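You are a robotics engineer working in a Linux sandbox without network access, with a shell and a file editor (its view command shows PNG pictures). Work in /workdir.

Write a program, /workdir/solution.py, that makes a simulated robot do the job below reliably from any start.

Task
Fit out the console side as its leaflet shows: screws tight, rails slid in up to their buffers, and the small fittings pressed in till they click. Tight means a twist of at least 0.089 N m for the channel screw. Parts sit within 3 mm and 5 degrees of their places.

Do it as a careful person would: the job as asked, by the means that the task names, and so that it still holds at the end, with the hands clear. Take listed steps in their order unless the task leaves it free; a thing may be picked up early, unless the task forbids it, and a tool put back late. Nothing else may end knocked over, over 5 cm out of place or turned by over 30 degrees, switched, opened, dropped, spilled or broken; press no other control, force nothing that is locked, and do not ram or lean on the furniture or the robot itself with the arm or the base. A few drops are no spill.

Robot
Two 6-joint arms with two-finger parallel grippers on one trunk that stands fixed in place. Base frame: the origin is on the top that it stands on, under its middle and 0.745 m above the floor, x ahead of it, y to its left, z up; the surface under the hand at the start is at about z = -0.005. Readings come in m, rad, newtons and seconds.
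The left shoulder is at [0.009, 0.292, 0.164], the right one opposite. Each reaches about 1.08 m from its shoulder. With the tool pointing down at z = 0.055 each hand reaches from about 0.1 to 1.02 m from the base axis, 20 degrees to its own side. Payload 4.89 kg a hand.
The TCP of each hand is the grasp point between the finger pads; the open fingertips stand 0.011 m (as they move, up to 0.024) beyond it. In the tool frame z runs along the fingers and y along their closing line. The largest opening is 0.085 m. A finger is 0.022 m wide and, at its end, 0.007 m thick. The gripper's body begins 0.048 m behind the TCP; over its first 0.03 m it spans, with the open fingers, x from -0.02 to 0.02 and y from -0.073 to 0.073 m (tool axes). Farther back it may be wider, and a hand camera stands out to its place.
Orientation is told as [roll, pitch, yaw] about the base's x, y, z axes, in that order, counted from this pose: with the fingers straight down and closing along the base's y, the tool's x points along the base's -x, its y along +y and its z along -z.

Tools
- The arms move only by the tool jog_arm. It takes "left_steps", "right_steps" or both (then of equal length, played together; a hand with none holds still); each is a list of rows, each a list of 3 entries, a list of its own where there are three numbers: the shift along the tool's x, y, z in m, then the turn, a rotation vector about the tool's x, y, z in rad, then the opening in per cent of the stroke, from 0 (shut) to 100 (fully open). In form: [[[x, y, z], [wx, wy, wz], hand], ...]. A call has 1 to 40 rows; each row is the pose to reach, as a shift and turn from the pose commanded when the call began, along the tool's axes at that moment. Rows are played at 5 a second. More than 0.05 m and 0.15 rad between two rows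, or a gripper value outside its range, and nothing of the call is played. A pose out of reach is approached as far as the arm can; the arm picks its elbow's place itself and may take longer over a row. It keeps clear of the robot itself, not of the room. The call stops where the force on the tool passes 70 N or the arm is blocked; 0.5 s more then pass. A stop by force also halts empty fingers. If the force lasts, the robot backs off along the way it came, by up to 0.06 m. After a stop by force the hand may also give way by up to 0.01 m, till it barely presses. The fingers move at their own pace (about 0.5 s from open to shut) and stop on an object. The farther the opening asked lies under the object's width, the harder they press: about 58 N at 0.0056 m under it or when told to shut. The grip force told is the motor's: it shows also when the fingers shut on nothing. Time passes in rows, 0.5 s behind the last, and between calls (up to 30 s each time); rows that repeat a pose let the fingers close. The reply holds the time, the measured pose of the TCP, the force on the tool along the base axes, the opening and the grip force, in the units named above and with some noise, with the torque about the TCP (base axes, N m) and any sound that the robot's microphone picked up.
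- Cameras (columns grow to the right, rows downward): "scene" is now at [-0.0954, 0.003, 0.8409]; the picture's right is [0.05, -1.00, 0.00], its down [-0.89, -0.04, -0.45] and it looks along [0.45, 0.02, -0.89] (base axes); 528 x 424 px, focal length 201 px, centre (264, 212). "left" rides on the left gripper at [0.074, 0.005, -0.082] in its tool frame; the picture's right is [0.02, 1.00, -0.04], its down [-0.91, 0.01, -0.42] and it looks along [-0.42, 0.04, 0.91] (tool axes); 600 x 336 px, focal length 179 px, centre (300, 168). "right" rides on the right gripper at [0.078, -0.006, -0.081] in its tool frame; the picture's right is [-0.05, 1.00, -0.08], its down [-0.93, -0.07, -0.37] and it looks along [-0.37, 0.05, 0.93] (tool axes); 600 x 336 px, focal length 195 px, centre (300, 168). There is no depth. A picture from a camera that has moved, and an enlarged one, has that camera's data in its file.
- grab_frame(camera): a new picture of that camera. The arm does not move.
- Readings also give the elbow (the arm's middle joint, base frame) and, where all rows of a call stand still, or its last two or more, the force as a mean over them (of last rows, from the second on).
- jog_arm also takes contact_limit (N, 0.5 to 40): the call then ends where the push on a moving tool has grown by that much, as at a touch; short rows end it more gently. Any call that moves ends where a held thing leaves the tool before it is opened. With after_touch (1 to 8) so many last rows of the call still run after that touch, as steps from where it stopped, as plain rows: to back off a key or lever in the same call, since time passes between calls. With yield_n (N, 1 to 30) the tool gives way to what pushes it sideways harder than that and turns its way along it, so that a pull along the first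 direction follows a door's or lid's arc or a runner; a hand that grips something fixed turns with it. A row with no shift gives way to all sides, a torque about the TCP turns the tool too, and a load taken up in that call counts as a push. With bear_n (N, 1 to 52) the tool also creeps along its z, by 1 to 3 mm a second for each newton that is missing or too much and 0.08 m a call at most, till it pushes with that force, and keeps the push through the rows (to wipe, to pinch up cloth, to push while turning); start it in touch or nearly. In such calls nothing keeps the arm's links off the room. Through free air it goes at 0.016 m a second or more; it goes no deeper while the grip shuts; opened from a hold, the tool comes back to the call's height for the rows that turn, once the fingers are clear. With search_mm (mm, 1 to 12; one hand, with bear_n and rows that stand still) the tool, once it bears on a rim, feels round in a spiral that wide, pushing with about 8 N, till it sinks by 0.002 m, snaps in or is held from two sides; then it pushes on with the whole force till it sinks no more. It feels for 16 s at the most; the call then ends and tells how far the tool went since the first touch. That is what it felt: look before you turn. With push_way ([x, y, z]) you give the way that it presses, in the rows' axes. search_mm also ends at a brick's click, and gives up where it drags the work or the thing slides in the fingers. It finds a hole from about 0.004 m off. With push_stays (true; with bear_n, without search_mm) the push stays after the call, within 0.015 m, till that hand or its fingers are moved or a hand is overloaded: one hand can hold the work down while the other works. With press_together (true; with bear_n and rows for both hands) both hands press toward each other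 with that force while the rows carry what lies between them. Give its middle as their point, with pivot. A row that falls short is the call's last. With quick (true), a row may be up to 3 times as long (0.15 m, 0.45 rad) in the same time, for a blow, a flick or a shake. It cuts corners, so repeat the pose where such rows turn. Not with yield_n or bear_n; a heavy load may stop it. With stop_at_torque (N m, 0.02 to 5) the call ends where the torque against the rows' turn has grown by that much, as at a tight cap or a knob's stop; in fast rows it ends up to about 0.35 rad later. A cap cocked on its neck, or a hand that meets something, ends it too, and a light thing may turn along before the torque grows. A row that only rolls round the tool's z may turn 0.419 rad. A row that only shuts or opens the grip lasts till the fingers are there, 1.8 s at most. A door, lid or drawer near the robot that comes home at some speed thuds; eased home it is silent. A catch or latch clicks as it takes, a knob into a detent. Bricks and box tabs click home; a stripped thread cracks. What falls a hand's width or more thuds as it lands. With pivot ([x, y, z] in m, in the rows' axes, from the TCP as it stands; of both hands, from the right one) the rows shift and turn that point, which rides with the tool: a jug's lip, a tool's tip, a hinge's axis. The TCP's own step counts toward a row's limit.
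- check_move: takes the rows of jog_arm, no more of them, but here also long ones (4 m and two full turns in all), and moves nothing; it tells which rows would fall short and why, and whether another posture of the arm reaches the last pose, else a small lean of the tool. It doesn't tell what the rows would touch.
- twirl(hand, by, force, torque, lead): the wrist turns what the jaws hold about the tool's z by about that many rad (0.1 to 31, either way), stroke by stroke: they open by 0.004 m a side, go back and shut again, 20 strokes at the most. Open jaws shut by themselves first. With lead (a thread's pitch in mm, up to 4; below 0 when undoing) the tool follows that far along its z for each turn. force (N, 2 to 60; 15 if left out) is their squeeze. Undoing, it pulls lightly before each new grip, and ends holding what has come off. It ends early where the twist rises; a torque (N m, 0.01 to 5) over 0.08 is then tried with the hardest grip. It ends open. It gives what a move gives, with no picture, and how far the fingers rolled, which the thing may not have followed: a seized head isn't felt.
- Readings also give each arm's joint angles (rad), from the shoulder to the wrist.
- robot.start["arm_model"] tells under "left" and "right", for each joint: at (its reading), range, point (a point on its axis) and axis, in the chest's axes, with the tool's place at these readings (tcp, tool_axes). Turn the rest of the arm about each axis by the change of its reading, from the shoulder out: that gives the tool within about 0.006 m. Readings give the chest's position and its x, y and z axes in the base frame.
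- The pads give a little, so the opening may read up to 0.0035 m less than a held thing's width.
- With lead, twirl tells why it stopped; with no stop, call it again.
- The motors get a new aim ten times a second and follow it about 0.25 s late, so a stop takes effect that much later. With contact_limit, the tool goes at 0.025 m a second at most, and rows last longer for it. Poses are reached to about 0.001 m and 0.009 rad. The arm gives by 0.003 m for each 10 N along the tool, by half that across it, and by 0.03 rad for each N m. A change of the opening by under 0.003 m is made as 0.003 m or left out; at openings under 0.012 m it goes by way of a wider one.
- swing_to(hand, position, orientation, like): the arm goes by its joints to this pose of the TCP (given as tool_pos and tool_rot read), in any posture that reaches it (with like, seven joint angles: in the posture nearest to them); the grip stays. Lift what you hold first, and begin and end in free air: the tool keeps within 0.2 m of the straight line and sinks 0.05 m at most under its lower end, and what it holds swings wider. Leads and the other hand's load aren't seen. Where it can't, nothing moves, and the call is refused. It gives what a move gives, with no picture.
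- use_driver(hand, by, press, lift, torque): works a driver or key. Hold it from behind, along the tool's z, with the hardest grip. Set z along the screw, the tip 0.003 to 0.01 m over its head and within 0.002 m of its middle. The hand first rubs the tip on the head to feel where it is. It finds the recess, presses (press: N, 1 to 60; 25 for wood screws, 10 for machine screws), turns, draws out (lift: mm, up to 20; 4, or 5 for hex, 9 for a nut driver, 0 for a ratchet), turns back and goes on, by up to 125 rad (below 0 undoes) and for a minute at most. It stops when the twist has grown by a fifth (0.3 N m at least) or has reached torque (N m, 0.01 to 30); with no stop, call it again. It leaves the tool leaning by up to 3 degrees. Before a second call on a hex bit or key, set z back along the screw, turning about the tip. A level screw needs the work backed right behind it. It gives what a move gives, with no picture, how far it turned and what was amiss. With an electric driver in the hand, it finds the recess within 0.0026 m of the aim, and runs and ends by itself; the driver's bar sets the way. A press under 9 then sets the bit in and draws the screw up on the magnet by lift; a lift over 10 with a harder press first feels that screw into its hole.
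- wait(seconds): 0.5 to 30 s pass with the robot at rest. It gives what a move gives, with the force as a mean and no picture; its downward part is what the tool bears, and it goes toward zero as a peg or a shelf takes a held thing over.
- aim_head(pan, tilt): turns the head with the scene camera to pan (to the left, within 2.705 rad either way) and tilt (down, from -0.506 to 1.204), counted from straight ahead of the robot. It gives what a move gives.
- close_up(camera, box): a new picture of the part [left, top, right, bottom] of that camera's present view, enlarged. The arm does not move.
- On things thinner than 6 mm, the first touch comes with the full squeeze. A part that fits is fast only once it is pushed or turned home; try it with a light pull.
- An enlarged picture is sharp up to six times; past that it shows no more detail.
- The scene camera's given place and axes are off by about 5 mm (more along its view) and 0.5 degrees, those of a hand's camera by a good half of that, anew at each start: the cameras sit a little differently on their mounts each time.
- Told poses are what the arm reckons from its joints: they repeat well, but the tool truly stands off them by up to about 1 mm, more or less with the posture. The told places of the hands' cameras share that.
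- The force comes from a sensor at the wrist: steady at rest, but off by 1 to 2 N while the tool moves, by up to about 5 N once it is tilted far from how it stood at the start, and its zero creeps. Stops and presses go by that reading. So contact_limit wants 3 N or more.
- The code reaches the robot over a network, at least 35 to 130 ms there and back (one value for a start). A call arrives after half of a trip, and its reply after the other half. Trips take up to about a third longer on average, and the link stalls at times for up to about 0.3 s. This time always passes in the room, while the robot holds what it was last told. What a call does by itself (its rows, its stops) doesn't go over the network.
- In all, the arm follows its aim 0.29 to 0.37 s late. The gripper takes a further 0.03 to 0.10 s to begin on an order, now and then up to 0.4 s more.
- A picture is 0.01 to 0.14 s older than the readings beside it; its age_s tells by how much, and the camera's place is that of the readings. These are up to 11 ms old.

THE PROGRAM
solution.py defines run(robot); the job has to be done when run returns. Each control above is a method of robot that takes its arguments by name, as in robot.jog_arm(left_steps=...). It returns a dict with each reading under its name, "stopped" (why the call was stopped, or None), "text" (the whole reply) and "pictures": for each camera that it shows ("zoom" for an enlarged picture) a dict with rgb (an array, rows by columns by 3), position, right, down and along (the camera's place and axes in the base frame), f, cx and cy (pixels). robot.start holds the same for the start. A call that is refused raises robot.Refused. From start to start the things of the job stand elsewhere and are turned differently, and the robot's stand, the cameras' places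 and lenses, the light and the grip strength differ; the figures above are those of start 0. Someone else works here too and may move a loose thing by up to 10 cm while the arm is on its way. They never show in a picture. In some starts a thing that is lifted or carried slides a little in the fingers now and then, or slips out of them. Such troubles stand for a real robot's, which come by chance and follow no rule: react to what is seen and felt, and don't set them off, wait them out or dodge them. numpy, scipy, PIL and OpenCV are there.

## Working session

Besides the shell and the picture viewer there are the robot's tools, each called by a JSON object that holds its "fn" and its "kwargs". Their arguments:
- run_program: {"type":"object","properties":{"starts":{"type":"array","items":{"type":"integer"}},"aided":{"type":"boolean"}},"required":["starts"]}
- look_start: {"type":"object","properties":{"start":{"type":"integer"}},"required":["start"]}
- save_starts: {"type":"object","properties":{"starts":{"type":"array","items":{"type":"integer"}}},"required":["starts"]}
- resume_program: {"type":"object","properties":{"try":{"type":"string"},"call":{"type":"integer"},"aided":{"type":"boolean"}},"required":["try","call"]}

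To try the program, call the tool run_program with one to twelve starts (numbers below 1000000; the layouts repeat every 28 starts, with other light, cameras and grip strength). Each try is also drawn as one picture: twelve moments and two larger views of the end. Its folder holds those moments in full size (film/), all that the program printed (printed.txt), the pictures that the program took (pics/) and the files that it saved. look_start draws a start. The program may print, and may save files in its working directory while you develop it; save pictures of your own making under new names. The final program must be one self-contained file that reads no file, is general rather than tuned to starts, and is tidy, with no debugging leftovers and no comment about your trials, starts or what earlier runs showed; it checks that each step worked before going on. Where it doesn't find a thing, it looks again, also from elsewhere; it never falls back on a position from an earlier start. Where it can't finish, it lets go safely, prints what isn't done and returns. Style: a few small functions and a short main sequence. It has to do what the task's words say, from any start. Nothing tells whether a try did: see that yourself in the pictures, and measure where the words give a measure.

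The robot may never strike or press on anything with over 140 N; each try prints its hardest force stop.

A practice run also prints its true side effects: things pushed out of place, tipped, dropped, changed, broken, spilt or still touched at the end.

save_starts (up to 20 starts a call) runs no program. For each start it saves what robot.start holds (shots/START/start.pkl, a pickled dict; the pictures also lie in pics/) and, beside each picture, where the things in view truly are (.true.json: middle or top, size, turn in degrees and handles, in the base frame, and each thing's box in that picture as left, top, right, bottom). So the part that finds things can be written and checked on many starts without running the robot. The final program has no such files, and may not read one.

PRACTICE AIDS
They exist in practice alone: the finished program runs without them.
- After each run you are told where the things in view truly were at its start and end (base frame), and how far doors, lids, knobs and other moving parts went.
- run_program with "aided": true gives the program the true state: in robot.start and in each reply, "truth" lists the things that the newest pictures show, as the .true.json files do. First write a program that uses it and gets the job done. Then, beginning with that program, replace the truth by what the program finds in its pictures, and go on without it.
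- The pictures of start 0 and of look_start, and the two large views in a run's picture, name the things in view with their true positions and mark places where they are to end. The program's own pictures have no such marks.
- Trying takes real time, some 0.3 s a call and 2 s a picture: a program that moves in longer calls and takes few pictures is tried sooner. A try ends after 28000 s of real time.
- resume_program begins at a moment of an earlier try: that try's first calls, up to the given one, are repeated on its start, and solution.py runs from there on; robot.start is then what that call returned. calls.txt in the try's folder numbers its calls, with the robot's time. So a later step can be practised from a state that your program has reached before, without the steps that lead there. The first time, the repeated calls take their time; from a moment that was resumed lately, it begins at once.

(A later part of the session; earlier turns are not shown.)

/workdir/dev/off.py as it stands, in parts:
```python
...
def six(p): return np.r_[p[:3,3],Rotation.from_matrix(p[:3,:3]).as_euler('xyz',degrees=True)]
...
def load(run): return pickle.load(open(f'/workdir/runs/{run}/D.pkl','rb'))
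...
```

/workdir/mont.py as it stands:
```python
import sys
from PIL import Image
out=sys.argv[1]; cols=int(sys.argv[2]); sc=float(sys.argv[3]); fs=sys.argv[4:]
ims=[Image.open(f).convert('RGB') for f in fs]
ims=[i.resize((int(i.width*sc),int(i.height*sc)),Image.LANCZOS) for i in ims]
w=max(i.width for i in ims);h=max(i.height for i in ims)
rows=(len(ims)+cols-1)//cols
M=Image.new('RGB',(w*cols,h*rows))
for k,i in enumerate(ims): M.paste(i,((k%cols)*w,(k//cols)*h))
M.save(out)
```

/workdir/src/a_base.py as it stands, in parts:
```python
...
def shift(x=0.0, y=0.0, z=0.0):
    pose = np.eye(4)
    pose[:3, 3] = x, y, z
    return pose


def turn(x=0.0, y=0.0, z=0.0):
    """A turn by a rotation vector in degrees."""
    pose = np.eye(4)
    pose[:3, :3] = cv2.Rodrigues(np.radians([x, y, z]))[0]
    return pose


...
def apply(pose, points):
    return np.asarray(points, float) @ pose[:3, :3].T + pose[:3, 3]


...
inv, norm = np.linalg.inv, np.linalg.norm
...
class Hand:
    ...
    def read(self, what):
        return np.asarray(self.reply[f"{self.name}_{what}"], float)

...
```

```bash
cd /workdir && cat src/g_fetch.py src/h_fit.py src/i_driver.py src/j_main.py
```

```text
# ---------------------------------------------------------------- looking for things and fetching them

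PLAIN, FAINT = 0.5, 0.38  # the clearness from which a thing counts as seen, from near and from afar
RACK = ((-560, -300, -500), (-170, 300, RACK_TOP))
RACK_PLACES = [(-335, -60), (-335, 90), (-380, 10), (-290, -120), (-290, 150)]
TRAY_PLACES = [(305, -60), (240, -20), (360, -90), (250, -110)]


def overlap(kind, pose, other):
    """Whether a thing at this pose would stand in the other one."""
    for inner, outer, (low, high) in ((pose @ shift(*kind.middle), other.pose, other.kind.bounds),
                                      (other.pose @ shift(*other.kind.middle), pose, kind.bounds)):
        local = apply(inv(outer), inner[:3, 3])
        if np.all((local > low - (6, 6, 15)) & (local < high + (6, 6, 15))):
            return True
    return False


def survey(room, hand, places, kinds):
    """Looks round some places in the panel's frame, and notes the things of these kinds that were missing."""
    long, views = kinds[0].long, []
    for place in places:
        middle = room.panel @ shift(*place, TRAY_TOP)
        if room.face(hand, middle[:3, 3], 330 if long else 240):
            views.append(room.look(hand, apply(middle, box(420, 420, 0) if long else box(240, 200, 0))))
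    grounds = [RACK] if long else [Room.FIXTURES["tray"]]
    for kind in kinds:
        rest, count = shift(z=-kind.sunk), len(SEATS[kind])
        found = [result for view in views for result in find(kind, view, room.panel, grounds, rest, 5 * count)]
        for pose, clear in sorted(found, key=lambda result: -result[1]):
            known = (any(overlap(kind, pose, other) for other in room.things)
                     or any(other.kind is kind and gap(other.pose, pose)[0] < 5 for other in room.dismissed))
            if clear > FAINT and not known and sum(thing.kind is kind for thing in room.things) < count:
                room.things.append(Thing(kind, pose))


def search(room, hand, kind):
    """Looks from one place after another till a loose thing of the kind is known."""
    for _ in range(2):
        for place in RACK_PLACES if kind.long else TRAY_PLACES:
            if room.loose(kind):
                return
            survey(room, hand, [place], [kind])
        room.dismissed.clear()
    if not room.loose(kind):
        raise Trouble(f"no {kind.name} is to be seen")


def spot(room, hand, thing):
    """Looks at a thing from near and corrects its pose. Tells whether it is there."""
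    kind, guesses = thing.kind, [thing.pose]
    view = room.look(hand, apply(thing.pose, kind.corners))
    frame = shift(*apply(thing.pose, kind.middle)) @ turn(z=heading(thing.pose))
    spread = np.array((50, 8, 0, 0, 0, 5) if kind.long else (8, 8, 0, 0, 0, 0 if kind.turns == ROUND else 20))
    if 180 not in kind.turns:
        guesses.append(thing.pose @ turn(z=180))
    pose, clear = clearest(refit(kind, [view], guess, frame, np.minimum(spread, 3), spread) for guess in guesses)
    if kind.long:
        pose, clear = refit(kind, [view], pose, pose @ shift(*kind.middle), (1, 1, 0, 0, 0, 1), (4, 4, 6, 15, 4, 1))
    if clear > PLAIN:
        thing.pose = pose
    return clear > PLAIN


def hold_at(x, tips, width, lean=0.0, side=0.0):
    """The tool's pose in a thing's frame, with the fingertips at x and at the level `tips`."""
    return (shift(x, 0, tips + 6 * abs(np.sin(np.radians(lean)))) @ turn(y=lean) @ turn(z=side)
            @ shift(z=tip_reach(width)) @ DOWN)


def way_in(kind, seat):
    """The first and the last pose of a thing as the fingers put it in."""
    return [seat @ shift(x, 0, 0.5) for x in (-240, -120)] if kind is RAIL else [seat @ shift(z=30), seat]


def plan_grasp(room, hand, kind, seat):
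    """Chooses a loose thing, the tool's pose in its frame, and the way round that it goes into the seat."""
    options = []
    for rank, thing in enumerate(sorted(room.loose(kind), key=lambda thing: gap(thing.pose, hand.aim)[0])):
        for spin, (choice, x), rise, lean, side in itertools.product(
                kind.turns, enumerate(kind.spots), (0, 3), kind.leans, (0,) if 180 in kind.turns else (0, 180)):
            yaw = heading(thing.pose @ turn(z=spin + side + 40 + 40 * hand.side))
            cost = abs(lean) + 6 * choice + 8 * rise + abs(yaw) / 12 + 3 * rank
            options.append((cost, thing, spin, (x, kind.tips + rise, kind.width, lean, side)))
    for _, thing, spin, how in sorted(options, key=lambda option: option[0]):
        pose, hold = thing.pose @ turn(z=spin), hold_at(*how)
        taking = [pose @ hold @ shift(z=-70), pose @ hold, shift(z=70) @ pose @ hold]
        if any(room.spare(hand, tool, kind.width + 10, thing) < 0 for tool in taking):
            continue
        seats = [seat @ turn(z=a) for a in kind.turns]
        spares = [min(3, *(room.spare(hand, p @ hold, kind.width + 6, thing) for p in way_in(kind, s))) for s in seats]
        turns = [gap(s, pose)[1] + 0.1 * abs(heading(s @ turn(z=70 * hand.side))) for s in seats]
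        best = np.argmin([np.inf if spare < 0 else angle - 40 * spare for spare, angle in zip(spares, turns)])
        if spares[best] < 0:
            continue
        putting = [p @ hold for p in way_in(kind, seats[best])]
        over = shift(*room.panel[:3, 3] + (0, 0, kind.tips + 130))
        hub_out, hub_in = (over @ shift(*-tool[:3, 3]) @ tool for tool in (taking[0], putting[0]))
        if hand.reaches(shift(z=70) @ hand.aim, hub_out, *taking, hub_out, hub_in, *putting):
            thing.pose = pose
            return thing, hold, seats[best]
    return None


def take(room, hand, thing, hold):
    """Closes in on a thing, watching that it stays, and grips it. Tells whether the hand has it."""
    kind = thing.kind
    over = kind.bounds[1][2] - kind.tips
    hand.opening = kind.width + 10
    room.travel(hand, thing.pose @ hold @ shift(z=-over - 45), level=kind.tips + 70)
    for back, tolerance in ((over + 5, 5.0), (0, 2.0)):
        before = thing.pose
        if not spot(room, hand, thing):
            room.dismiss(thing)
            return False
        distance, angle = gap(before @ hold, thing.pose @ hold)
        if distance > tolerance or angle > 2 * tolerance:
            return False
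        if back:
            hand.move(thing.pose @ hold @ shift(z=-back), rows=3)
    if hand.jog(thing.pose @ hold, contact_limit=10, step=4) and gap(thing.pose @ hold, hand.pose)[0] > 2.5:
        return False
    hand.grip(kind.width + 4)
    hand.grip(0)
    if abs(hand.width + 0.5 - kind.width) > 2:
        hand.grip(max(hand.width, kind.width) + 10)
        room.dismiss(thing)
        return False
    held = inv(hold)
    held[[0, 2], 3] = apply(inv(hand.pose), thing.pose[:3, 3])[[0, 2]]
    hand.load = Thing(kind, held)
    room.things.remove(thing)
    return True


def fetch(room, hand, kind, seat):
    """Takes a thing for the seat. Gives the pose that it had, and the one that it is to get."""
    for _ in range(8):
        search(room, hand, kind)
        thing, hold, goal = plan_grasp(room, hand, kind, seat) or (None, None, None)
        if not thing:
            for thing in room.loose(kind):
                room.dismiss(thing)
        elif take(room, hand, thing, hold):
            hand.lift(kind.entry + 10, step=5)
            return thing.pose, goal
        else:
            hand.move(hand.aim @ shift(z=-30))
    raise Trouble(f"the {kind.name} cannot be gripped")


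def check_load(hand):
    """Looks how the thing sits in the fingers, where it may have slid."""
    kind = hand.load.kind
    if abs(hand.width + 0.5 - kind.width) > 2:
        raise Trouble(f"the {kind.name} has slipped")
    view = hand.look(apply(hand.load_pose, kind.corners), 15)
    grip = apply(inv(hand.load.pose), (0, 0, tip_reach(kind.width) - 4))
    spreads = (((0, 0.6, 0.5, 0, 3, 0.6), (12, 0.6, 5, 0, 8, 0.6)) if kind.long
               else ((0.3, 0.3, 0.3, 0, 0, 0), (0.3, 0.3, 6, 0, 15, 0)))
    pose, clear = refit(kind, [view], hand.load_pose, hand.load_pose @ shift(*grip), *spreads)
    distance, angle = gap(hand.load_pose, pose)
    if clear > PLAIN and (kind.long or distance > 1.5 or angle > 5):
        hand.load.pose = inv(hand.pose) @ pose


# ---------------------------------------------------------------- fitting the parts

def bring(room, hand, pose):
    """Carries the load to a pose in free air, checking just above it how it sits in the fingers."""
    room.travel(hand, shift(z=25 if hand.load.kind.long else 10) @ hand.with_load_at(pose), step=25)
    check_load(hand)
    if hand.jog(hand.with_load_at(pose), contact_limit=10, step=4):
        raise Trouble(f"the {hand.load.kind.name} meets something on its way")


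def release(hand):
    hand.grip(hand.width + 7)
    hand.load = None


def height_over(hand, seat, x=0.0):
    return apply(inv(seat) @ hand.load_pose, (x, 0, 0))[2]


def inspect(room, hand, kind, seat):
    """Backs off from a part just put in, and notes where it is."""
    hand.move(hand.aim @ shift(z=-15), shift(z=30) @ hand.aim @ shift(z=-15), rows=3)
    spread = (12, 4, 0, 0, 0, 2) if kind is RAIL else (4, 4, 5, 0, 2, 3) if kind.long else (0, 0.6, 10, 0, 0, 0)
    for yaws in (None, (-45, 0, -90), (45, -135, 90)):
        if yaws:
            room.face(hand, seat[:3, 3], 200, (30, 20, 40), yaws)
        view = room.look(hand, apply(seat, kind.corners), 15)
        frame = seat if kind.long else shift(*seat[:3, 3]) @ turn(z=heading(hand.pose))
        pose, clear = refit(kind, [view], seat, frame, np.multiply(spread, 0.15), spread)
        if clear > PLAIN:
            room.things.append(Thing(kind, pose))
            return room.things[-1]
    raise Trouble(f"the {kind.name} is not in its place")


def lay_channel(room, hand, seat):
    """Sets the front peg in its hole, then swings the rear one into its own."""
    peg = shift(PEG_X[1] - SEATS[CHANNEL][0][0, 3])
    bring(room, hand, seat @ peg @ shift(z=CHANNEL.entry + 2) @ turn(y=1) @ inv(peg))
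    hand.jog(shift(z=-CHANNEL.entry - 2) @ hand.aim, contact_limit=5, step=1.5)
    if height_over(hand, seat, peg[0, 3]) > CHANNEL.entry - 2:
        hand.feel_for_hole(4)
    for yaw in (0, 1, -1, 0):
        hand.jog(hand.with_load_at(seat @ peg @ turn(0, -0.3, yaw) @ inv(peg)))
    release(hand)
    channel = inspect(room, hand, CHANNEL, seat)
    miss = abs(apply(inv(seat) @ channel.pose, CHANNEL.corners) - CHANNEL.corners).max(0)
    if np.any(miss > (2.5, 2, 3)):
        raise Trouble("the channel's pegs are not in their holes")
    channel.pose = seat
    return channel


def start_in_hole(room, hand, seat, depth):
    """Lowers the load into its seat till it is in by more than `depth`, feeling for the hole if need be."""
    kind = hand.load.kind
    for reach in (3, 5, 7):
        bring(room, hand, seat @ shift(z=kind.entry + 4))
        hand.clicked = False
        hand.jog(hand.with_load_at(seat @ shift(z=-3)), contact_limit=5, step=1.5)
        if not hand.clicked and height_over(hand, seat) > kind.entry - depth:
            hand.feel_for_hole(reach)
        if hand.clicked or height_over(hand, seat) < kind.entry - depth:
            return
        hand.lift(kind.entry + 5, step=5)
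    raise Trouble(f"the {kind.name} does not go into its hole")


def set_screw(room, hand, seat):
    start_in_hole(room, hand, seat, 1.2)
    release(hand)
    screw = inspect(room, hand, SCREW, seat)
    screw.pose = seat
    return screw


def fingertips_at(room, hand, path):
    """Poses of the shut hand, as upright as may be, with its tips at the points of the path."""
    for lean, toward, yaw in itertools.product((0, 12, 24, 36), (0, 90, 180), (0, 180)):
        slant = turn(z=toward) @ turn(y=lean) @ turn(z=yaw - toward) @ shift(z=tip_reach(0)) @ DOWN
        tools = [pose @ shift(z=lean / 5) @ slant for pose in path]
        if all(room.spare(hand, tool, 0) > 0 for tool in tools) and hand.reaches(shift(z=40) @ tools[0], *tools):
            return tools
    raise Trouble("the fingertips do not get there")


def press_home(room, hand, kind, seat):
    """Presses on a fitting with the fingertips, rubbing round a little if it sticks."""
    top = seat @ (shift(4, 0, 9.3) if kind is CATCH else shift(z=kind.bounds[1][2]))
    above, home = fingertips_at(room, hand, [top @ shift(z=kind.entry + 4), top])
    hand.opening = 0
    hand.move(shift(z=25) @ above, rows=4)
    hand.move(above)
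    if hand.jog(shift(z=-2) @ home, contact_limit=6, step=2):
        hand.press(10, 20, 30, 40, 52)
        for radius in (1.2, 2.0):
            if not hand.clicked:
                circle = [shift(radius * np.cos(a), radius * np.sin(a)) @ hand.aim for a in range(13)]
                hand.bear(50, *circle, hand.aim, rows=3)


def press_in(room, hand, seat):
    """Starts a fitting in its seat and presses it in till it clicks."""
    kind = hand.load.kind
    start_in_hole(room, hand, seat, 2.0)
    hand.press(10, 20)
    release(hand)
    hand.move(hand.aim @ shift(z=-10), shift(z=25) @ hand.aim @ shift(z=-10))
    if not hand.clicked:
        press_home(room, hand, kind, seat)
        hand.lift(25)
    if not hand.clicked:
        inspect(room, hand, kind, seat)
        raise Trouble(f"the {kind.name} does not click in")
    room.things.append(Thing(kind, seat))
    return room.things[-1]


def push_rail(room, hand, seat, behind):
    """Pushes a rail that is at most so far behind its seat up to the buffer."""
    tail = seat @ shift(RAIL.bounds[0][0] - 11, 0, 2)
    hand.grip(0)
    first, last = fingertips_at(room, hand, [tail @ shift(-behind - 15), tail])
    hand.move(shift(z=35) @ first)
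    hand.move(first, step=10)
    hand.jog(seat @ shift(10) @ inv(seat) @ last, contact_limit=10, step=5)
    hand.move(seat @ shift(-12) @ inv(seat) @ hand.aim)
    return inspect(room, hand, RAIL, seat)


def slide_rail(room, hand, seat):
    """Threads a rail into its channel's open end, and pushes it on by its tail."""
    mouth, inside = way_in(RAIL, seat)
    for _ in range(3):
        bring(room, hand, mouth)
        if not hand.jog(hand.with_load_at(inside), contact_limit=10, step=5):
            break
        hand.move(hand.with_load_at(mouth), step=10)
    else:
        raise Trouble("the rail jams in the channel")
    release(hand)
    hand.lift(35)
    rail = push_rail(room, hand, seat, gap(seat, inside)[0])
    if gap(seat, rail.pose)[0] > 2.5:
        raise Trouble("the rail does not reach its buffer")
    return rail


def put_down(room, hand, home):
    """Takes what the hand may still hold back to where it lay, and clears the hand."""
    hand.settle()
    hand.aim = hand.pose
    if hand.load and hand.width > 3:
        room.travel(hand, hand.with_load_at(shift(z=hand.load.kind.entry + 15) @ home), step=25)
        hand.jog(hand.with_load_at(home), contact_limit=6, step=3)
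        room.things.append(Thing(hand.load.kind, home))
        release(hand)
    hand.load = None
    hand.move(hand.aim @ shift(z=-50))


METHODS = {CHANNEL: lay_channel, SCREW: set_screw, RAIL: slide_rail}


def fit_part(room, hand, kind, seat):
    """Fetches a part and fits it in the seat, with fresh attempts where something goes wrong."""
    home = None
    for attempts_left in reversed(range(4)):
        try:
            home, goal = fetch(room, hand, kind, seat)
            part = METHODS.get(kind, press_in)(room, hand, goal)
            part.fitted = True
            return part
        except Trouble:
            put_down(room, hand, home)
            if not attempts_left:
                raise


# ---------------------------------------------------------------- the driver

def check_bit(room, hand, watcher):
    """Has the other hand's camera see where the tip of the driver is."""
    view = room.look(watcher, apply(hand.load_pose, box(40, 40, (-10, 60))), 2)
    view.screens += finger_solids(hand.pose, hand.width)
    pose, clear = refit(BIT, [view], hand.load_pose, hand.pose, (0, 0, 0.5, 0, 0.6, 0), (0, 0, 8, 0, 6, 0))
    if clear > PLAIN:
        hand.load.pose = inv(hand.pose) @ pose
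    return clear > PLAIN


def drive_screw(room, hand, watcher, seat):
    """Runs a screw down till the driver's clutch clicks with the head on the channel's floor."""
    axis, head = shift(*seat[:3, 3]) @ turn(z=-15), SCREW.bounds[1][2]
    for _ in range(3):
        room.travel(hand, hand.with_load_at(axis @ shift(z=40)), level=DRIVER.tips + 70, step=25)
        if not check_bit(room, hand, watcher):
            raise Trouble("the driver's bit is not to be seen")
        hand.move(hand.with_load_at(axis @ shift(z=30)), hand.with_load_at(axis @ shift(z=head + 4)), step=5)
        hand.reply = hand.robot.use_driver(hand=hand.name, by=100, press=20, lift=4)
        hand.aim, tight = hand.pose, "twist" in str(hand.reply["stopped"])
        depth = height_over(hand, axis)
        hand.lift(25)
        if tight and 1.5 < depth < 6.5:
            return
    raise Trouble("a screw does not get tight")


def tighten_screws(room, hand, watcher):
    watcher.opening = STROKE
    room.face(watcher, apply(room.panel, (SCREW_X[0], 0, 40)), 280, (60, 50, 40), (-110, -130, -90, -70))
    hand.move(OFF_PARK)
    home, _ = fetch(room, hand, DRIVER, hand.panel @ shift(z=20))
    try:
        for seat in SEATS[SCREW]:
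            drive_screw(room, hand, watcher, hand.panel @ seat)
    finally:
        room.travel(hand, hand.with_load_at(home @ shift(z=DRIVER.entry + 25)), level=DRIVER.tips + 70, step=25)
        hand.jog(hand.with_load_at(home), contact_limit=6, step=5)
        if height_over(hand, home) > DRIVER.entry - 2:
            hand.feel_for_hole(6)
        if height_over(hand, home) > 4:
            hand.jog(shift(z=2 - height_over(hand, home)) @ hand.aim, step=3, yield_n=2)
        release(hand)
        hand.lift(70)
        room.things.append(Thing(DRIVER, home, margin=5))
        hand.move(OFF_PARK, PARK)


# ---------------------------------------------------------------- the job

PARK, OFF_PARK = shift(360, -170, 660) @ DOWN, shift(490, -250, 540) @ DOWN  # of the right hand
LEFT_PARK = shift(400, 350, 560) @ DOWN


def survey_bench(room, robot, rough, white):
    """Notes the tall things from the head camera, which has the panel at the pose `rough`."""
    wide = View(robot.grab_frame(camera="scene")["pictures"]["scene"])

    def look(x):
        area = wide.box_round(apply(rough, box(x, (50, 330), (-PANEL_TOP, 200))), 4)
        correction = inv(wide.told) @ room.panel @ inv(rough) @ wide.told
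        return View(robot.close_up(camera="scene", box=area)["pictures"]["zoom"], correction, white)

    view = look((-430, 220))
    feet = [room.panel @ shift(x, y, -PANEL_TOP) for x in (-200, -100, 0) for y in (160, 230)]
    leaflet = clearest(fit(LEAFLET, [view], foot @ turn(x=-28), foot, (60, 40, 0, 0, 0, 8)) for foot in feet)
    view = look((120, 520))
    driver = clearest(find(DRIVER, view, room.panel, [Room.FIXTURES["bench"]], shift(z=6), 4))
    if min(leaflet[1], driver[1]) < FAINT:
        raise Trouble("the leaflet or the driver is not to be seen")
    stand = clearest(fit(STAND, [view], driver[0] @ turn(z=a), driver[0], (4, 4, 0, 0, 0, 20)) for a in ROUND)
    room.things += [Thing(kind, pose, margin=8) for kind, (pose, _) in ((LEAFLET, leaflet), (STAND, stand), (DRIVER, stand))]


def get_bearings(robot, left, right):
    """Finds the panel, sets both hands' cameras true on it, and notes what lies about."""
    rough, white = find_panel(robot)
    left.white = right.white = white
    left.move(at_height(left.aim, 360), at_height(LEFT_PARK, 400), LEFT_PARK)
    right.move(at_height(shift(60) @ right.aim, 380), at_height(OFF_PARK, 380), shift(*rough[:2, 3] + (80, 0), 330) @ DOWN)
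    calibrate(right, rough)
    right.move(at_height(right.aim, 330), OFF_PARK, PARK)
    room = Room(right.panel)
    survey_bench(room, robot, rough, white)
    left.move(shift(380, 150, 330) @ DOWN)
    calibrate(left, right.panel)
    room.panel = left.panel
    survey(room, left, TRAY_PLACES[:1], [BUFFER, CATCH, CLIP, SCREW, DOWEL])
    survey(room, left, RACK_PLACES[:2], [RAIL, CHANNEL])
    return room


def fit_all(room, hand, kind):
    seats = [hand.panel @ seat for seat in SEATS[kind]]
    if kind is CATCH:
        rails = [thing.pose for thing in room.things if thing.kind is RAIL]
        seats = [rail @ inv(SEATS[RAIL][0]) @ SEATS[CATCH][0] for rail in rails]
    for seat in seats:
        fit_part(room, hand, kind, seat)


def run(robot):
    left, right = Hand(robot, "left"), Hand(robot, "right")
    to_do = list(SEATS)
    try:
        room = get_bearings(robot, left, right)
        while to_do:
            fit_all(room, left, to_do[0])
            if to_do[0] is SCREW:
                tighten_screws(room, right, left)
            to_do.pop(0)
        print("The console side is fitted out.")
    except (Trouble, robot.Refused) as trouble:
        print(f"Stopped: {trouble}. Not done: the fitting of each " + ", ".join(kind.name for kind in to_do) + ".")
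    left.opening = STROKE
    left.jog(shift(z=100) @ left.aim)
```

```bash
cd /workdir && cat dev/log.py dev/lg.sh dev/state.py dev/t1.py dev/off.py dev/common.py build.sh dev/sub.py
```

```text
# ---- logging wrappers (development only)
import sys as _sys, traceback as _tb
TN={CHANNEL:('runner channel',3.75),RAIL:('runner rail',13),SCREW:('channel screw',8),BUFFER:('runner buffer',10.5),CATCH:('release catch',5),CLIP:('panel clip',5),DOWEL:('fluted dowel',15),DRIVER:('electric cross screwdriver',153),BIT:('electric cross screwdriver',153)}
_L=[]; _D=[]; _S={}
import time as _time; _t0=_time.time()
def log(*a): _L.append('#%d '%_S['r'].n+' '.join(str(x) for x in a))
def note(*a): log('!!',*a); print('#%d'%_S['r'].n,*a)
def _r(v,n=1): return '['+' '.join('%.*f'%(n,x) for x in v)+']'
def _truth(kind,P):
    T=[(shift(*1000*np.array(t['centre']))@turn(z=t['yaw']-90*(kind is CLIP)),t['tilt']) for t in _S['r'].now if kind in TN and t['name']==TN[kind][0]]
    if not T: return ''
    Q,t=min(T,key=lambda t:gap(t[0],P)[0]); e=to_six(inv(P@shift(z=TN[kind][1]))@Q)
    return 'true'+_r(e[[0,1,2,5]] if kind.turns!=ROUND else e[:3])+'t%d'%t
_refit=refit
def refit(kind,views,guess,frame,*spread):
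    P,q=_refit(kind,views,guess,frame,*spread); who=_sys._getframe(1).f_code.co_name.replace('<genexpr>','spot')
    log(' ',who,kind.name,'%.2f'%q,_r(to_six(inv(guess)@P)),_truth(kind,P))
    _D.append(dict(tag=who,n=_S['r'].n,kind=kind.name,v=[dict(pack(v),rgb=cv2.imencode('.png',np.clip(v.rgb,0,255).astype(np.uint8))[1],screens=v.screens) for v in views],guess=guess,frame=frame,spread=spread,P=P,q=q,T=_S['r'].now,L=_S['left'].pose,R=_S['right'].pose))
    return P,q
_find=find
def find(kind,view,panel,grounds,rest,count):
    F=_find(kind,view,panel,grounds,rest,count); log(' find',kind.name,*['%.2f'%q+_r(apply(inv(panel),P[:3,3])[:2],0) for P,q in sorted(F,key=lambda r:-r[1])[:9] if q>.3])
    _D.append(dict(tag='find',n=_S['r'].n,kind=kind.name,v=[dict(pack(view),rgb=cv2.imencode('.png',np.clip(view.rgb,0,255).astype(np.uint8))[1],screens=view.screens)],PN=panel,grounds=grounds,rest=rest,count=count,F=F,T=_S['r'].now))
    return F
_hi=Hand.__init__
def _hinit(s,robot,name): _hi(s,robot,name); _S[name]=s
Hand.__init__=_hinit
def _ljog(s,*poses,**kw):
    r=_jog(s,*poses,**kw); x=extra(s.reply).replace('the force on the tool changed by as much as was asked; the commanded pose now lies on the row\'s line, as far along as the tool got','touch')
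    o={k:v for k,v in kw.items() if k in('bear_n','search_mm','contact_limit')}
    if x or o: log('   jog',s.name[0],_r(apply(inv(s.panel if s.panel is not None else np.eye(4)),(s.load_pose if s.load else s.pose)[:3,3])),'F',_r(s.read('contact_force'),0),'w%.1f'%s.width,*['%s=%s'%(k[:4],v) for k,v in o.items()],x[:260])
    if r and 'as much as' not in r and 'search_mm' not in kw or 'leant' in x or 'thud' in x: note('STOP',x[:120])
    return r
Hand.jog=_ljog
_ti=Trouble.__init__
def _tinit(s,*a): _ti(s,*a); note('TROUBLE',str(a[0])[:100])
Trouble.__init__=_tinit
def _wrap(name,f):
    g=globals()[name]
    def w(*a,**k):
        r=g(*a,**k); f(r,*a,**k); return r
    globals()[name]=w
_wrap('plan_grasp',lambda r,room,hand,kind,*a:note('no plan',kind.name) if not r else log('PLAN',kind.name,'at',_r(six(inv(room.panel)@r[0].pose),0),'hold',_r(six(r[1]@DOWN),0),'seat',_r(six(inv(room.panel)@r[2])[[0,1,5]],0)))
_wrap('take',lambda r,room,hand,thing,hold:r or note('not taken',thing.kind.name,'w%.1f'%hand.width,thing in room.things))
_wrap('calibrate',lambda r,hand,panel:(log('cal',hand.name,_r(six(hand.panel)),_r(to_six(inv(panel)@hand.panel)),hand.white),_D.append(dict(tag='cal',hand=hand.name,PN=hand.panel,c=hand.correction,m=hand.mount,white=hand.white))))
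_wrap('survey_bench',lambda r,room,*a:log('bench',*[t.kind.name+_r(six(t.pose)[[0,1,5]],0) for t in room.things]))
_wrap('height_over',lambda r,*a:log('   height %.1f'%r))
_run=run
def run(robot):
    robot=_S['r']=Spy(robot); ud=robot._r.use_driver
    def use_driver(**k):
        robot.n+=1; r=ud(**k); log('   driver',extra(r)[:300],r['right_ft_torque']); return r
    robot.use_driver=use_driver
    try: (globals().get('trial') or _run)(robot)
    except Exception: note(_tb.format_exc()[-500:])
    finally:
        open('log.txt','w').write('\n'.join(_L)+'\n'); _pk.dump(_D,open('D.pkl','wb')); print('calls',robot.n,'cpu %.0f real %.0f'%(_time.process_time(),_time.time()-_t0))
def _snap(room):
    _S['room']=room
    _D.append(dict(tag='snap',n=_S['r'].n,kind='',things=[(t.kind.name,t.pose.round(4).tolist(),t.fitted,t.margin) for t in room.things],load={h:_S[h].load and (_S[h].load.kind.name,_S[h].load.pose.round(5).tolist()) for h in('left','right')}))
_fp=fit_part
def fit_part(room,hand,kind,seat): _snap(room); log('PART',kind.name); return _fp(room,hand,kind,seat)
_ts=tighten_screws
def tighten_screws(room,*a): _snap(room); log('PART driver'); return _ts(room,*a)
def restore(robot):
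    K={k.name:k for k in list(SEATS)+[DRIVER,STAND,LEAFLET]}; H=[]
    for n in('left','right'):
        r=robot.wait(seconds=.5); r['pictures']=robot.grab_frame(camera=n)['pictures']; robot.start=r; h=Hand(robot,n); H.append(h)
        h.opening=min(85,h.width) if h.read('finger_force')<5 else 0
        h.panel,h.correction,h.mount,h.white=[np.array(x) for x in STATE[n]]
    room=Room(H[0].panel)
    def ortho(p): p=np.array(p); p[:3,:3]=Rotation.from_matrix(p[:3,:3]).as_matrix(); return p
    room.things=[Thing(K[k],ortho(p),f,m) for k,p,f,m in STATE['things']]
    return room,*H
#!/bin/bash
# lg.sh run from to [grep -v pattern]
awk -v a=$2 -v b=$3 '{n=substr($1,2)+0} n>=a&&n<=b' /workdir/runs/$1/log.txt | grep -v -E "cont=10 $|${4:-zzzz}" | sed -e 's/stopped in row [0-9]* (left hand): //; s/-\?\b0\.0\b/0/g; s/the left tool went since the first touch/went/; s/; the commanded pose.*//; s/   */ /' | cut -c1-${W:-190}
# state.py run n -> /tmp/state.py
import pickle,sys,numpy as np
D=pickle.load(open(f'/workdir/runs/{sys.argv[1]}/D.pkl','rb')); S={d['hand']:[np.asarray(d[k]).tolist() for k in('PN','c','m','white')] for d in D if d['tag']=='cal'}
s=[d for d in D if d['tag']=='snap' and d['n']<=int(sys.argv[2])]; S['things']=s[-1]['things'] if s else []
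open('/tmp/state.py','w').write('STATE='+repr(S)+'\n')
def trial(robot):
    room,L,R=restore(robot); PN=room.panel
    room.things=[Thing(k,PN@s,True) for k in SEATS if k is not DOWEL and k is not SCREW for s in SEATS[k]]+[Thing(DOWEL,PN@shift(u,-115,-38)) for u in range(215,420,40)]
    room.things+=[Thing(LEAFLET,shift(499,235,-9)@turn(z=-86)@turn(x=-28),margin=8)]+[Thing(k,shift(511,-276,-3)@turn(z=-128),margin=8) for k in(STAND,DRIVER)]
    def st(tag,S):
        L.look(apply(S,DOWEL.corners),15); log('   STATE',tag,_truth(DOWEL,PN@shift(*(inv(PN)@S)[:3,3])),L.clicked)
    def straight(forces,xy):
        out=L.pose[:2,3]-(60,420); a=np.arctan2(out[1],out[0])+np.arcsin(134/norm(out)); way=np.array([-.18*np.cos(a),-.18*np.sin(a),-1]); way/=norm(way)
        for f in forces:
            if L.clicked: return
            d=xy-L.pose[:2,3]+.15*L.read('contact_force')[:2]
            L.jog(shift(*d*(norm(d)>.5))@L.aim,rows=6,bear_n=f,push_way=(way@L.aim[:3,:3]).tolist())
    for mode,seat in zip('ABCABC',SEATS[DOWEL]):
        home,S=fetch(room,L,DOWEL,PN@seat); bring(room,L,S@shift(z=16)); L.clicked=False; log('MODE',mode)
        L.jog(L.with_load_at(S),contact_limit=5,step=1.5)
        if mode=='A': L.press(40,rows=2,search_mm=3)
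        elif height_over(L,S)>6: L.press(10,rows=2,search_mm=3)
        st('set',S)
        if mode=='B': straight((10,20,30,40),L.with_load_at(S)[:2,3]); st('pushed',S)
        release(L); L.lift(30); st('released',S)
        if not L.clicked:
            L.grip(0); top=S@shift(z=30); above,home=fingertips_at(room,L,[top@shift(z=14),top],None)
            L.move(shift(z=25)@above,above); L.jog(home,contact_limit=5,step=2); straight((10,20,30,40,52),L.pose[:2,3]); st('tips',S)
            if not L.clicked: L.press(40,rows=2,search_mm=2); st('tipsearch',S)
            L.lift(30)
        room.things.append(Thing(DOWEL,S,True))
import glob,json,pickle,sys,time
_src=''.join(open(f).read() for f in sorted(glob.glob('/workdir/src/*.py')))
open('/tmp/all_src.py','w').write(_src)
exec(compile(_src,'/tmp/all_src.py','exec'))
from PIL import Image
np.set_printoptions(precision=2,suppress=True,linewidth=200)
def six(p): return np.r_[p[:3,3],Rotation.from_matrix(p[:3,:3]).as_euler('xyz',degrees=True)]
def loadpic(f,corr=np.eye(4)):
    p=json.load(open(f[:-4]+'.json'));p['rgb']=np.array(Image.open(f).convert('RGB'));return View(p,corr)
def unpack(d):
    v=View.__new__(View);v.__dict__.update(d);v.rgb=v.rgb.astype(np.float32);return v
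def ortho(v,P,xr,yr,s,gamma=1,grid=10):
    xs=np.arange(xr[0],xr[1],1/s);ys=np.arange(yr[1],yr[0],-1/s)
    X,Y=np.meshgrid(xs,ys);px=v.project(apply(P,np.dstack([X,Y,0*X]))).astype(np.float32)
    im=cv2.remap(v.rgb,px,None,cv2.INTER_CUBIC);im=(255*(np.clip(im,0,255)/255)**gamma).astype(np.uint8)
    if grid:
        for x in range(int(np.ceil(xr[0]/grid))*grid,int(xr[1]),grid):
            c=int(round((x-xr[0])*s));im[::4,min(c,im.shape[1]-1)]=(0,255,0);cv2.putText(im,str(x),(c+1,10),0,.33,(255,255,0))
        for y in range(int(np.ceil(yr[0]/grid))*grid,int(yr[1]),grid):
            r=min(int(round((yr[1]-y)*s)),im.shape[0]-1);im[r,::4]=(0,255,0);cv2.putText(im,str(y),(1,r-1),0,.33,(255,255,0))
    return im
def tile(ims,cols,out='/tmp/m.png'):
    h=max(i.shape[0] for i in ims);w=max(i.shape[1] for i in ims);M=np.zeros((h*((len(ims)+cols-1)//cols),w*cols,3),np.uint8)
    for k,i in enumerate(ims): M[k//cols*h:k//cols*h+i.shape[0],k%cols*w:k%cols*w+i.shape[1]]=i if i.ndim==3 else i[...,None]
    Image.fromarray(M).save(out)
def load(run): return pickle.load(open(f'/workdir/runs/{run}/D.pkl','rb'))
def small(im,s): return cv2.resize(np.asarray(im).astype(np.uint8),None,fx=s,fy=s,interpolation=cv2.INTER_AREA)
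K={k.name:k for k in (CHANNEL,RAIL,SCREW,BUFFER,CATCH,CLIP,DOWEL,DRIVER)}
TN={CHANNEL:('runner channel',3.75),RAIL:('runner rail',13),SCREW:('channel screw',8),BUFFER:('runner buffer',10.5),CATCH:('release catch',5),CLIP:('panel clip',5),DOWEL:('fluted dowel',15),DRIVER:('electric cross screwdriver',153)}
def truth(kind,src): return [(shift(*1000*np.array(t['centre']))@turn(z=t['yaw']-90*(kind is CLIP))@shift(z=-TN[kind][1]),t['tilt']) for t in src if t['name']==TN[kind][0]]
def whiteof(D):
    PN=[d for d in D if d['tag']=='cal'][0]['PN']; v=unpack([d for d in D if d['tag']=='done'][0]['v']); wh=np.median(v.sample(v.rgb,v.project(apply(PN,[(x,0,0) for x in range(-30,60,10)]))),0); return wh/wh.mean()
def viewof(d,wh=1,hand='L',PN=None):
    v=unpack(d['v']); v.rgb=(v.rgb/wh).astype(np.float32)
    if 'screens' not in d['v']:
        v.screens=[] if 'scene' in d['tag'] else finger_solids(d[hand],d['w'] if hand=='L' else 70)
        if PN is not None: v.screens.append(planes_of(box((195,435),(-140,40),(-42,TRAY_TOP)))@inv(PN))
    return v
def draw(v,items,s=1,crop=None):
    im=np.clip(v.rgb,0,255).astype(np.uint8); im=cv2.resize(im,None,fx=s,fy=s,interpolation=cv2.INTER_CUBIC if s>1 else cv2.INTER_AREA)
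    for kind,P,*txt in items:
        t=Trace(kind,P,v,.3)
        px=(v.project(apply(P,t.points))+.5)*s
        for p,i in zip(px,t.inside): im[int(p[1]),int(p[0])]=(0,255,0) if i else (255,255,0)
        if txt and len(px): cv2.putText(im,txt[0],tuple(px.mean(0).astype(int)+(8,0)),0,.4,(0,255,255))
    if crop and len(px):
        c=np.clip(px.mean(0).astype(int),(crop[0]//2,crop[1]//2),(im.shape[1]-crop[0]//2,im.shape[0]-crop[1]//2)); im=im[c[1]-crop[1]//2:c[1]+crop[1]//2,c[0]-crop[0]//2:c[0]+crop[0]//2]
    return im
K.update({k.name:k for k in (BIT,STAND,LEAFLET)})
def V(d,i=0):
    x=dict(d['v'][i]); x['rgb']=cv2.imdecode(x['rgb'],1); return unpack(x)
def at(D,n,kind=None): return [d for d in D if d.get('n')==n and kind in(None,d['kind'])][-1]
# ---- dev helpers
import pickle as _pk
from PIL import Image as _Im
np.set_printoptions(precision=2,suppress=True,linewidth=200)
TRUTH={}
def things(r):
    t=r.get('truth')
    return [] if t is None else (t['things'] if isinstance(t,dict) else t)
def extra(r):
    return ' | '.join(l for l in r['text'].split('\n') if not l.startswith(('time:','left_','right_','chest','head pan','left joints','right joints','stops so far')))
def six(p): return np.r_[p[:3,3],Rotation.from_matrix(p[:3,:3]).as_euler('xyz',degrees=True)]
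def savepic(name,v): _Im.fromarray(v.rgb.astype(np.uint8)).save(name+'.png')
def pack(v): return dict(rgb=v.rgb.astype(np.uint8),f=v.f,centre=v.centre,size=v.size,told=v.told,pose=v.pose)
class Spy:
    def __init__(s,robot): s._r=robot; s.start=robot.start; s.Refused=robot.Refused; s.T=list(things(robot.start)); s.n=0; s.now=[]
    def __getattr__(s,k):
        f=getattr(s._r,k)
        def g(**kw):
            s.n+=1
            r=f(**kw)
            if r.get('pictures'):
                s.now=things(r)
                for x in s.now:
                    s.T=[y for y in s.T if not (y['name']==x['name'] and norm(np.array(y['centre'])-x['centre'])<.006)]+[x]
            return r
        return g
    def where(s,name):
        return [shift(*1000*np.array(x['centre']))@turn(z=x['yaw']) for x in sorted(s.T,key=lambda x:x['centre'][0] if 'runner' in name and 'buf' not in name else -x['centre'][1]) if x['name']==name]
VERBOSE=[0]
_jog=Hand.jog
def _vjog(s,*poses,**kw):
    r=_jog(s,*poses,**kw)
    e=to_six(inv(poses[-1])@s.pose); x=extra(s.reply)
    if VERBOSE[0]>1 or (VERBOSE[0] and (x or norm(e[:3])>1.3 or norm(e[3:])>.8 or len(kw)>1)):
        print(' #%d'%s.robot.n,s.name[0],six(s.pose)[[0,1,2,5]].round(1),'e',e.round(1),'F',s.read('contact_force'),'w',round(s.width,1),{k:v for k,v in kw.items() if k!='step'} or '',x.replace('the force on the tool changed by as much as was asked; the commanded pose now lies on the row\'s line, as far along as the tool got','touch')[:330])
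    return r
Hand.jog=_vjog
def start0(robot):
    robot=Spy(robot); L,R=Hand.__new__(Hand),Hand.__new__(Hand)
    for h,n in((L,'left'),(R,'right')):
        r=robot.wait(seconds=.5); r['pictures']=robot.grab_frame(camera=n)['pictures']; robot.start=r; h.__init__(robot,n)
        h.opening=h.width if h.read('finger_force')<5 else 0; h.opening=min(h.opening,85)
    L.correction=from_six([-0.2,.55,.6,-.04,-.18,-.16]); R.correction=from_six([-1.48,.9,-3,.13,.15,-.3])
    return robot,L,R,shift(321.5,49.45,36.4)@turn(z=-91.24)
def grasp_at(x,tip,width,lean=0,side=0):
    return shift(x,0,tip+6*abs(np.sin(np.radians(lean))))@turn(y=lean)@turn(z=side)@shift(z=tip_reach(width))@DOWN
#!/bin/bash
# build.sh [dev main]
cd /workdir; cat src/*.py > solution.py
if [ -n "$1" ]; then cat dev/common.py "$@" >> solution.py; fi
python3 -m py_compile solution.py
def sub(f,*pairs):
    f='/workdir/'+f; s=open(f).read()
    for a,b in pairs:
        assert a in s,(f,a)
        s=s.replace(a,b)
    open(f,'w').write(s)
def subdef(f,name,new):
    "replace a top-level def/class by new text"
    import re
    f='/workdir/'+f; s=open(f).read()
    m=re.search(r'^(def|class) '+name+r'\b.*?(?=\n\n\n|\n*\Z)',s,re.S|re.M); assert m,name
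    s=s[:m.start()]+new.strip('\n')+s[m.end():] if new.strip() else s[:m.start()]+s[m.end():].lstrip('\n')
    open(f,'w').write(s)
```

```bash
cd /workdir && echo "--- 5"; cat runs/029_start5/log.txt | cut -c1-300; head -8 runs/029_start5/calls.txt | cut -c1-200; echo "--- 6"; W=330 dev/lg.sh 029_start6 215 275; echo "--- 10"; W=330 dev/lg.sh 029_start10 205 260; echo "--- 2";  W=330 dev/lg.sh 029_start2 225 275
```

```text
--- 5
#4    jog r [679.0 -279.0 326.6] F [-1 0 -0] w85.3 stopped in row 5 (right hand): the force on the tool passed its limit at 82 N (the readings are from after the stop); the commanded pose is now the measured one
#4 !! STOP stopped in row 5 (right hand): the force on the tool passed its limit at 82 N (the readings are from after the stop); th
#4 !! TROUBLE the right arm was stopped in row 5 (right hand): the force on the tool passed its limit at 82 N (the
1 0.1 s grab_frame
2 0.2 s close_up
3 4.9 s jog_arm
4 6.4 s jog_arm
5 7.7 s jog_arm
--- 6
#216 spot driver 0.83 [0 0 0 0 0 1.1] true[1.2 1.0 -0.5 -91.6]t0
#223 check_bit bit 0.71 [1.8 0 0.1 0 -0.5 0] 
#225 driver heard: click | turned: 0 | stopped: the twist has grown [-0.07, -0.05, 0.08]
#225 height 3.1
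#229 check_bit bit 0.78 [-0.2 0 -0.5 0 0.1 0] 
#231 driver heard: click | turned: 0 | stopped: the twist has grown [-0.07, 0.04, 0.1]
#231 height 7.3
#235 check_bit bit 0.92 [-0.6 0 -3.4 0 0.2 0] 
#237 driver heard: click, click | turned: 0 | stopped: the twist has grown [-0.06, -0.06, 0.08]
#237 height 3.8
#241 check_bit bit 0.86 [-0.1 0 0 0 0 0] 
#243 driver turned: 0 | stopped: the bit climbs out: the screw is home, or wants a harder push [0.06, 0, -0.01]
#243 height 0.8
#247 check_bit bit 0.89 [-1.6 0 -0.8 0 0.5 0] 
#249 driver turned: 0 | stopped: the bit climbs out: the screw is home, or wants a harder push [0.09, 0.01, 0]
#249 height -1.4
#253 check_bit bit 0.88 [-0.6 0 0.7 0 0.2 0] 
#255 driver turned: 0 | stopped: the bit climbs out: the screw is home, or wants a harder push [0.05, 0.02, 0.02]
#255 height -1.8
#256 !! TROUBLE a screw does not get tight
#259 jog r [291.0 209.9 18.2] F [1 2 -3] w41.9 cont=6 stopped in row 10 (right hand): touch
#259 height 54.2
#259 height 54.2
#259 height 54.2
--- 10
#205 jog l [23.8 45.4 -0.4] F [0 0 -2] w8.8 cont=5 touch
#205 height -0.4
#205 height -0.4
#208 inspect screw 0.70 [0 0 -0.3 0 0 0] true[-0.7 0 -0.6]t0
#208 PART driver
#213 PLAN driver at [369 173 -36 0 0 69] hold [0 0 195 0 0 0] seat [-0 0 90]
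#216 spot driver 0.99 [-2.2 -0.4 0 0 0 -0.3] true[1.0 0.5 0.2 -89.6]t0
#218 spot driver 0.82 [-0.6 -0.1 0 0 0 -0.7] true[1.5 0.6 0.2 -88.9]t0
#226 check_bit bit 0.88 [3.7 0 8.8 0 -1.1 0] 
#228 driver heard: click | turned: 0 | stopped: the twist has grown [-0.01, -0.1, 0.13]
#228 height 12.5
#232 check_bit bit 0.60 [-0.1 0 -0.2 0 0 0] 
#234 driver heard: click, click | turned: 0 | stopped: the twist has grown [-0.05, -0.06, 0.13]
#234 height 12.2
#238 check_bit bit 0.63 [0.3 0 0.4 0 -0.1 0] 
#240 driver heard: click, click | turned: 0 | stopped: the twist has grown [0.02, -0.1, 0.12]
#240 height 12.5
#241 !! TROUBLE a screw does not get tight
#244 jog r [368.3 171.8 -27.1] F [2 0 -2] w42.0 cont=6 stopped in row 18 (right hand): touch
#244 height 8.9
#244 height 8.9
#244 height 8.9
--- 2
#227 inspect screw 0.90 [0 -0.1 -0.9 0 0 0] true[0.1 -0.5 -0.3]t0
#227 PART driver
#231 PLAN driver at [339 113 -36 0 0 98] hold [0 0 195 0 0 0] seat [0 -0 90]
#234 spot driver 0.91 [-1.1 -0.8 0 0 0 0.1] true[1.7 -0.3 0.2 -89.7]t0
#236 spot driver 0.76 [-0.2 0 0 0 0 0.7] true[1.9 -0.3 0.2 -90.4]t0
#243 check_bit bit 0.80 [-0.7 0 1.0 0 0.2 0] 
#245 driver heard: click | turned: 0 | stopped: the twist has grown [-0.04, 0.05, 0.07]
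#245 height 10.2
#249 check_bit bit 0.80 [0.2 0 10.4 0 -0.1 0] 
#252 driver heard: click | turned: 0 | stopped: the twist has grown [-0.05, 0.11, 0.04]
#252 height 20.7
#256 check_bit bit 0.63 [-0.4 0 0.1 0 0.1 0] 
#259 !! TROUBLE the right arm does not get to its aim
#263 jog r [340.2 110.6 34.7] F [1 1 -4] w42.0 cont=6 stopped in row 6 (right hand): touch
#263 height 70.7
#264 jog r [341.3 102.0 -19.0] F [2 4 2] w42.0 bear=10 sear=6 the right tool went since the first touch: [0.002, -0.0051, 0]
#264 height 17.0
#264 height 17.0
```

```bash
cd /workdir && ls shots; python3 - <<'E'
import pickle,glob,numpy as np,json
np.set_printoptions(precision=0,suppress=True,linewidth=200)
for s in range(20):
    try: d=pickle.load(open(f'shots/{s}/start.pkl','rb'))
    except Exception as e: print(s,e); continue
    print(s,*[1000*np.array(d[k]) for k in('left_tool_pos','right_tool_pos','right_elbow')],np.degrees(d['left_tool_rot']),np.degrees(d['right_tool_rot']),d.get('head pan, tilt'))
E
ls runs/029_start5 runs/029_start5/film
```

```text
0
1
10
11
12
13
14
15
16
17
18
19
2
3
4
5
6
7
8
9
0 [555.  80. 258.] [ 387. -406.  279.] [-116. -343.  543.] [0. 0. 0.] [0. 0. 0.] [0.047, 1.101]
1 [475.  -2. 262.] [ 437. -352.  279.] [ -68. -390.  568.] [-0.  0.  0.] [0. 0. 0.] [0.176, 1.122]
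2 [560. -19. 324.] [ 397. -396.  361.] [-106. -355.  550.] [ 0. -0.  0.] [-0.  0. -0.] [0.14, 1.098]
3 [473. -48. 270.] [ 316. -463.  334.] [-134. -244.  499.] [0. 0. 0.] [0. 0. 0.] [0.037, 1.091]
4 [559.  47. 347.] [ 463. -317.  271.] [ -31. -406.  579.] [0. 0. 0.] [0. 0. 0.] [0.213, 1.115]
5 [465. -94. 294.] [ 653. -282.  271.] [ 167. -412.  575.] [ 0.  0. -0.] [0. 0. 0.] [0.054, 1.094]
6 [473.  37. 299.] [ 430. -430.  331.] [ -73. -357.  563.] [0. 0. 0.] [-0. -0. -0.] [0.059, 1.107]
7 [470. -66. 275.] [ 390. -532.  315.] [ -63. -302.  553.] [-0.  0.  0.] [0. 0. 0.] [-0.073, 1.129]
8 [553.  93. 324.] [ 398. -396.  316.] [-108. -355.  549.] [ 0. -0.  0.] [-0.  0.  0.] [0.11, 1.065]
9 [475.  -2. 261.] [ 436. -417.  268.] [ -66. -366.  566.] [0. 0. 0.] [-0. -0.  0.] [0.281, 1.136]
10 [560.  38. 319.] [ 450. -409.  353.] [ -56. -374.  570.] [0. 0. 0.] [0. 0. 0.] [0.127, 1.079]
11 [553.  96. 274.] [ 342. -329.  348.] [-159. -378.  526.] [0. 0. 0.] [ 0. -0.  0.] [0.093, 0.92]
12 [560. -26. 315.] [ 385. -408.  337.] [-117. -340.  542.] [0. 0. 0.] [0. 0. 0.] [-0.105, 1.169]
13 [553.  95. 279.] [ 449. -337.  294.] [ -54. -398.  573.] [0. 0. 0.] [0. 0. 0.] [0.141, 1.11]
14 [561.  15. 331.] [ 414. -380.  330.] [ -94. -370.  557.] [0. 0. 0.] [-0. -0.  0.] [0.082, 1.094]
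15 [560. -33. 303.] [ 364. -428.  284.] [-131. -312.  528.] [ 0. -0. -0.] [ 0. -0. -0.] [0.021, 1.143]
16 [603. -20. 275.] [ 411. -609.  335.] [ -13. -329.  573.] [0. 0. 0.] [-0.  0.  0.] [-0.157, 1.152]
17 [560.  32. 326.] [ 405. -389.  286.] [-102. -361.  553.] [0. 0. 0.] [0. 0. 0.] [0.187, 1.112]
18 [633.  44. 282.] [ 447. -339.  354.] [ -57. -397.  572.] [0. 0. 0.] [0. 0. 0.] [0.257, 1.016]
19 [561.  16. 355.] [ 421. -372.  286.] [ -87. -376.  561.] [-0.  0.  0.] [ 0. -0.  0.] [0.066, 1.025]
runs/029_start5:
D.pkl
calls.txt
film
film.png
log.txt
pics
printed.txt
solution.py

runs/029_start5/film:
00_0s.png
01_0s.png
02_0s.png
03_0s.png
04_0s.png
05_0s.png
06_6s.png
07_6s.png
08_6s.png
09_6s.png
10_8s.png
11_8s.png
```

```bash
cd /workdir && python3 mont.py /tmp/m.png 2 0.8 runs/029_start5/film/00_0s.png runs/029_start5/film/08_6s.png; python3 - <<'E'
exec(open('/workdir/dev/off.py').read())
for s in range(20):
    T=json.load(open(glob.glob(f'/workdir/shots/{s}/pics/*scene*.true.json')[0]))
    T=T['things'] if isinstance(T,dict) else T
    d=pickle.load(open(f'/workdir/shots/{s}/start.pkl','rb'))
    p=[t for t in T if 'side' in t['name'] or 'console' in t['name']]
    if not p: print(s,set(t['name'] for t in T)); continue
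    P=shift(*1000*np.array(p[0]['centre']))@turn(z=p[0]['yaw'])
    print(s,six(P)[[0,1,2,5]].round(),'L',apply(inv(P),1000*np.array(d['left_tool_pos'])).round(),'R',apply(inv(P),1000*np.array(d['right_tool_pos'])).round(),'Relbow',apply(inv(P),1000*np.array(d['right_elbow'])).round(), 'drv',[apply(inv(P),1000*np.array(t['centre'])).round()[:2] for t in T if 'driver' in t['name']])
E
```

```text
0 {'runner buffer', 'fluted dowel', 'runner rail', 'runner channel', 'channel screw', 'release catch', 'panel clip'}
1 [307.  72.  23. -91.] L [ 71. 169. 240.] R [422. 137. 256.] Relbow [ 469. -367.  545.] drv [array([338., 208.]), array([273., 260.]), array([338., 209.])]
2 {'runner buffer', 'fluted dowel', 'runner rail', 'runner channel', 'release catch', 'panel clip'}
3 [324.   0.  28. -87.] L [ 55. 146. 242.] R [462. -32. 306.] Relbow [ 220. -470.  471.] drv [array([224., 228.]), array([308., 214.])]
4 [584. 176. 124. -92.] L [129. -20. 223.] R [ 497. -103.  147.] Relbow [ 603. -594.  455.] drv [array([ 504., -125.]), array([ 425., -153.]), array([ 504., -124.])]
5 [608.  65. 129. -94.] L [ 168. -132.  166.] R [343.  69. 142.] Relbow [ 507. -407.  446.] drv [array([ 397., -133.]), array([ 478., -155.])]
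6 [592. 106. 125. -97.] L [  83. -110.  174.] R [551. -96. 206.] Relbow [ 541. -603.  438.] drv [array([388., -28.])]
7 {'runner buffer', 'fluted dowel', 'runner rail', 'runner channel', 'channel screw', 'release catch', 'panel clip'}
8 {'way bar (green end pushed in: it drives in; red: o', 'runner buffer', 'fluted dowel', 'runner rail', 'runner channel', 'release catch', 'panel clip', 'electric cross screwdriver'}
9 [614. 110. 128. -95.] L [ 124. -129.  133.] R [ 540. -131.  140.] Relbow [ 533. -636.  438.] drv [array([427., -76.]), array([ 351., -112.])]
10 [623. 132. 131. -98.] L [101. -50. 188.] R [560. -96. 222.] Relbow [ 596. -602.  439.] drv [array([ 504., -101.]), array([425., -72.]), array([ 504., -100.])]
11 [590. 162. 130. -84.] L [ 62. -44. 144.] R [ 462. -298.  218.] Relbow [ 459. -801.  396.] drv [array([ 381., -110.])]
12 {'runner buffer', 'fluted dowel', 'runner rail', 'runner channel', 'channel screw', 'release catch', 'panel clip'}
13 [614. 131. 128. -92.] L [ 38. -60. 151.] R [ 473. -149.  166.] Relbow [ 552. -649.  445.] drv [array([383., -69.]), array([302., -45.]), array([383., -68.])]
14 {'way bar (green end pushed in: it drives in; red: o', 'runner buffer', 'fluted dowel', 'cross screwdriver', 'runner rail', 'runner channel', 'release catch', 'panel clip', 'electric cross screwdriver'}
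15 [591.  39. 124. -72.] L [ 59. -51. 179.] R [ 374. -360.  160.] Relbow [ 111. -795.  404.] drv [array([ 357., -136.]), array([296., -78.])]
16 [587.  47. 123. -84.] L [ 69.   9. 152.] R [ 634. -244.  212.] Relbow [ 311. -636.  450.] drv [array([ 462., -134.])]
17 {'runner buffer', 'fluted dowel', 'runner rail', 'runner channel', 'channel screw', 'release catch', 'panel clip'}
18 {'runner buffer', 'fluted dowel', 'runner rail', 'runner channel', 'release catch', 'panel clip'}
19 [578. 165. 126. -86.] L [148. -27. 229.] R [ 524. -194.  160.] Relbow [ 493. -701.  435.] drv [array([ 428., -116.]), array([ 346., -132.]), array([ 428., -115.])]
```

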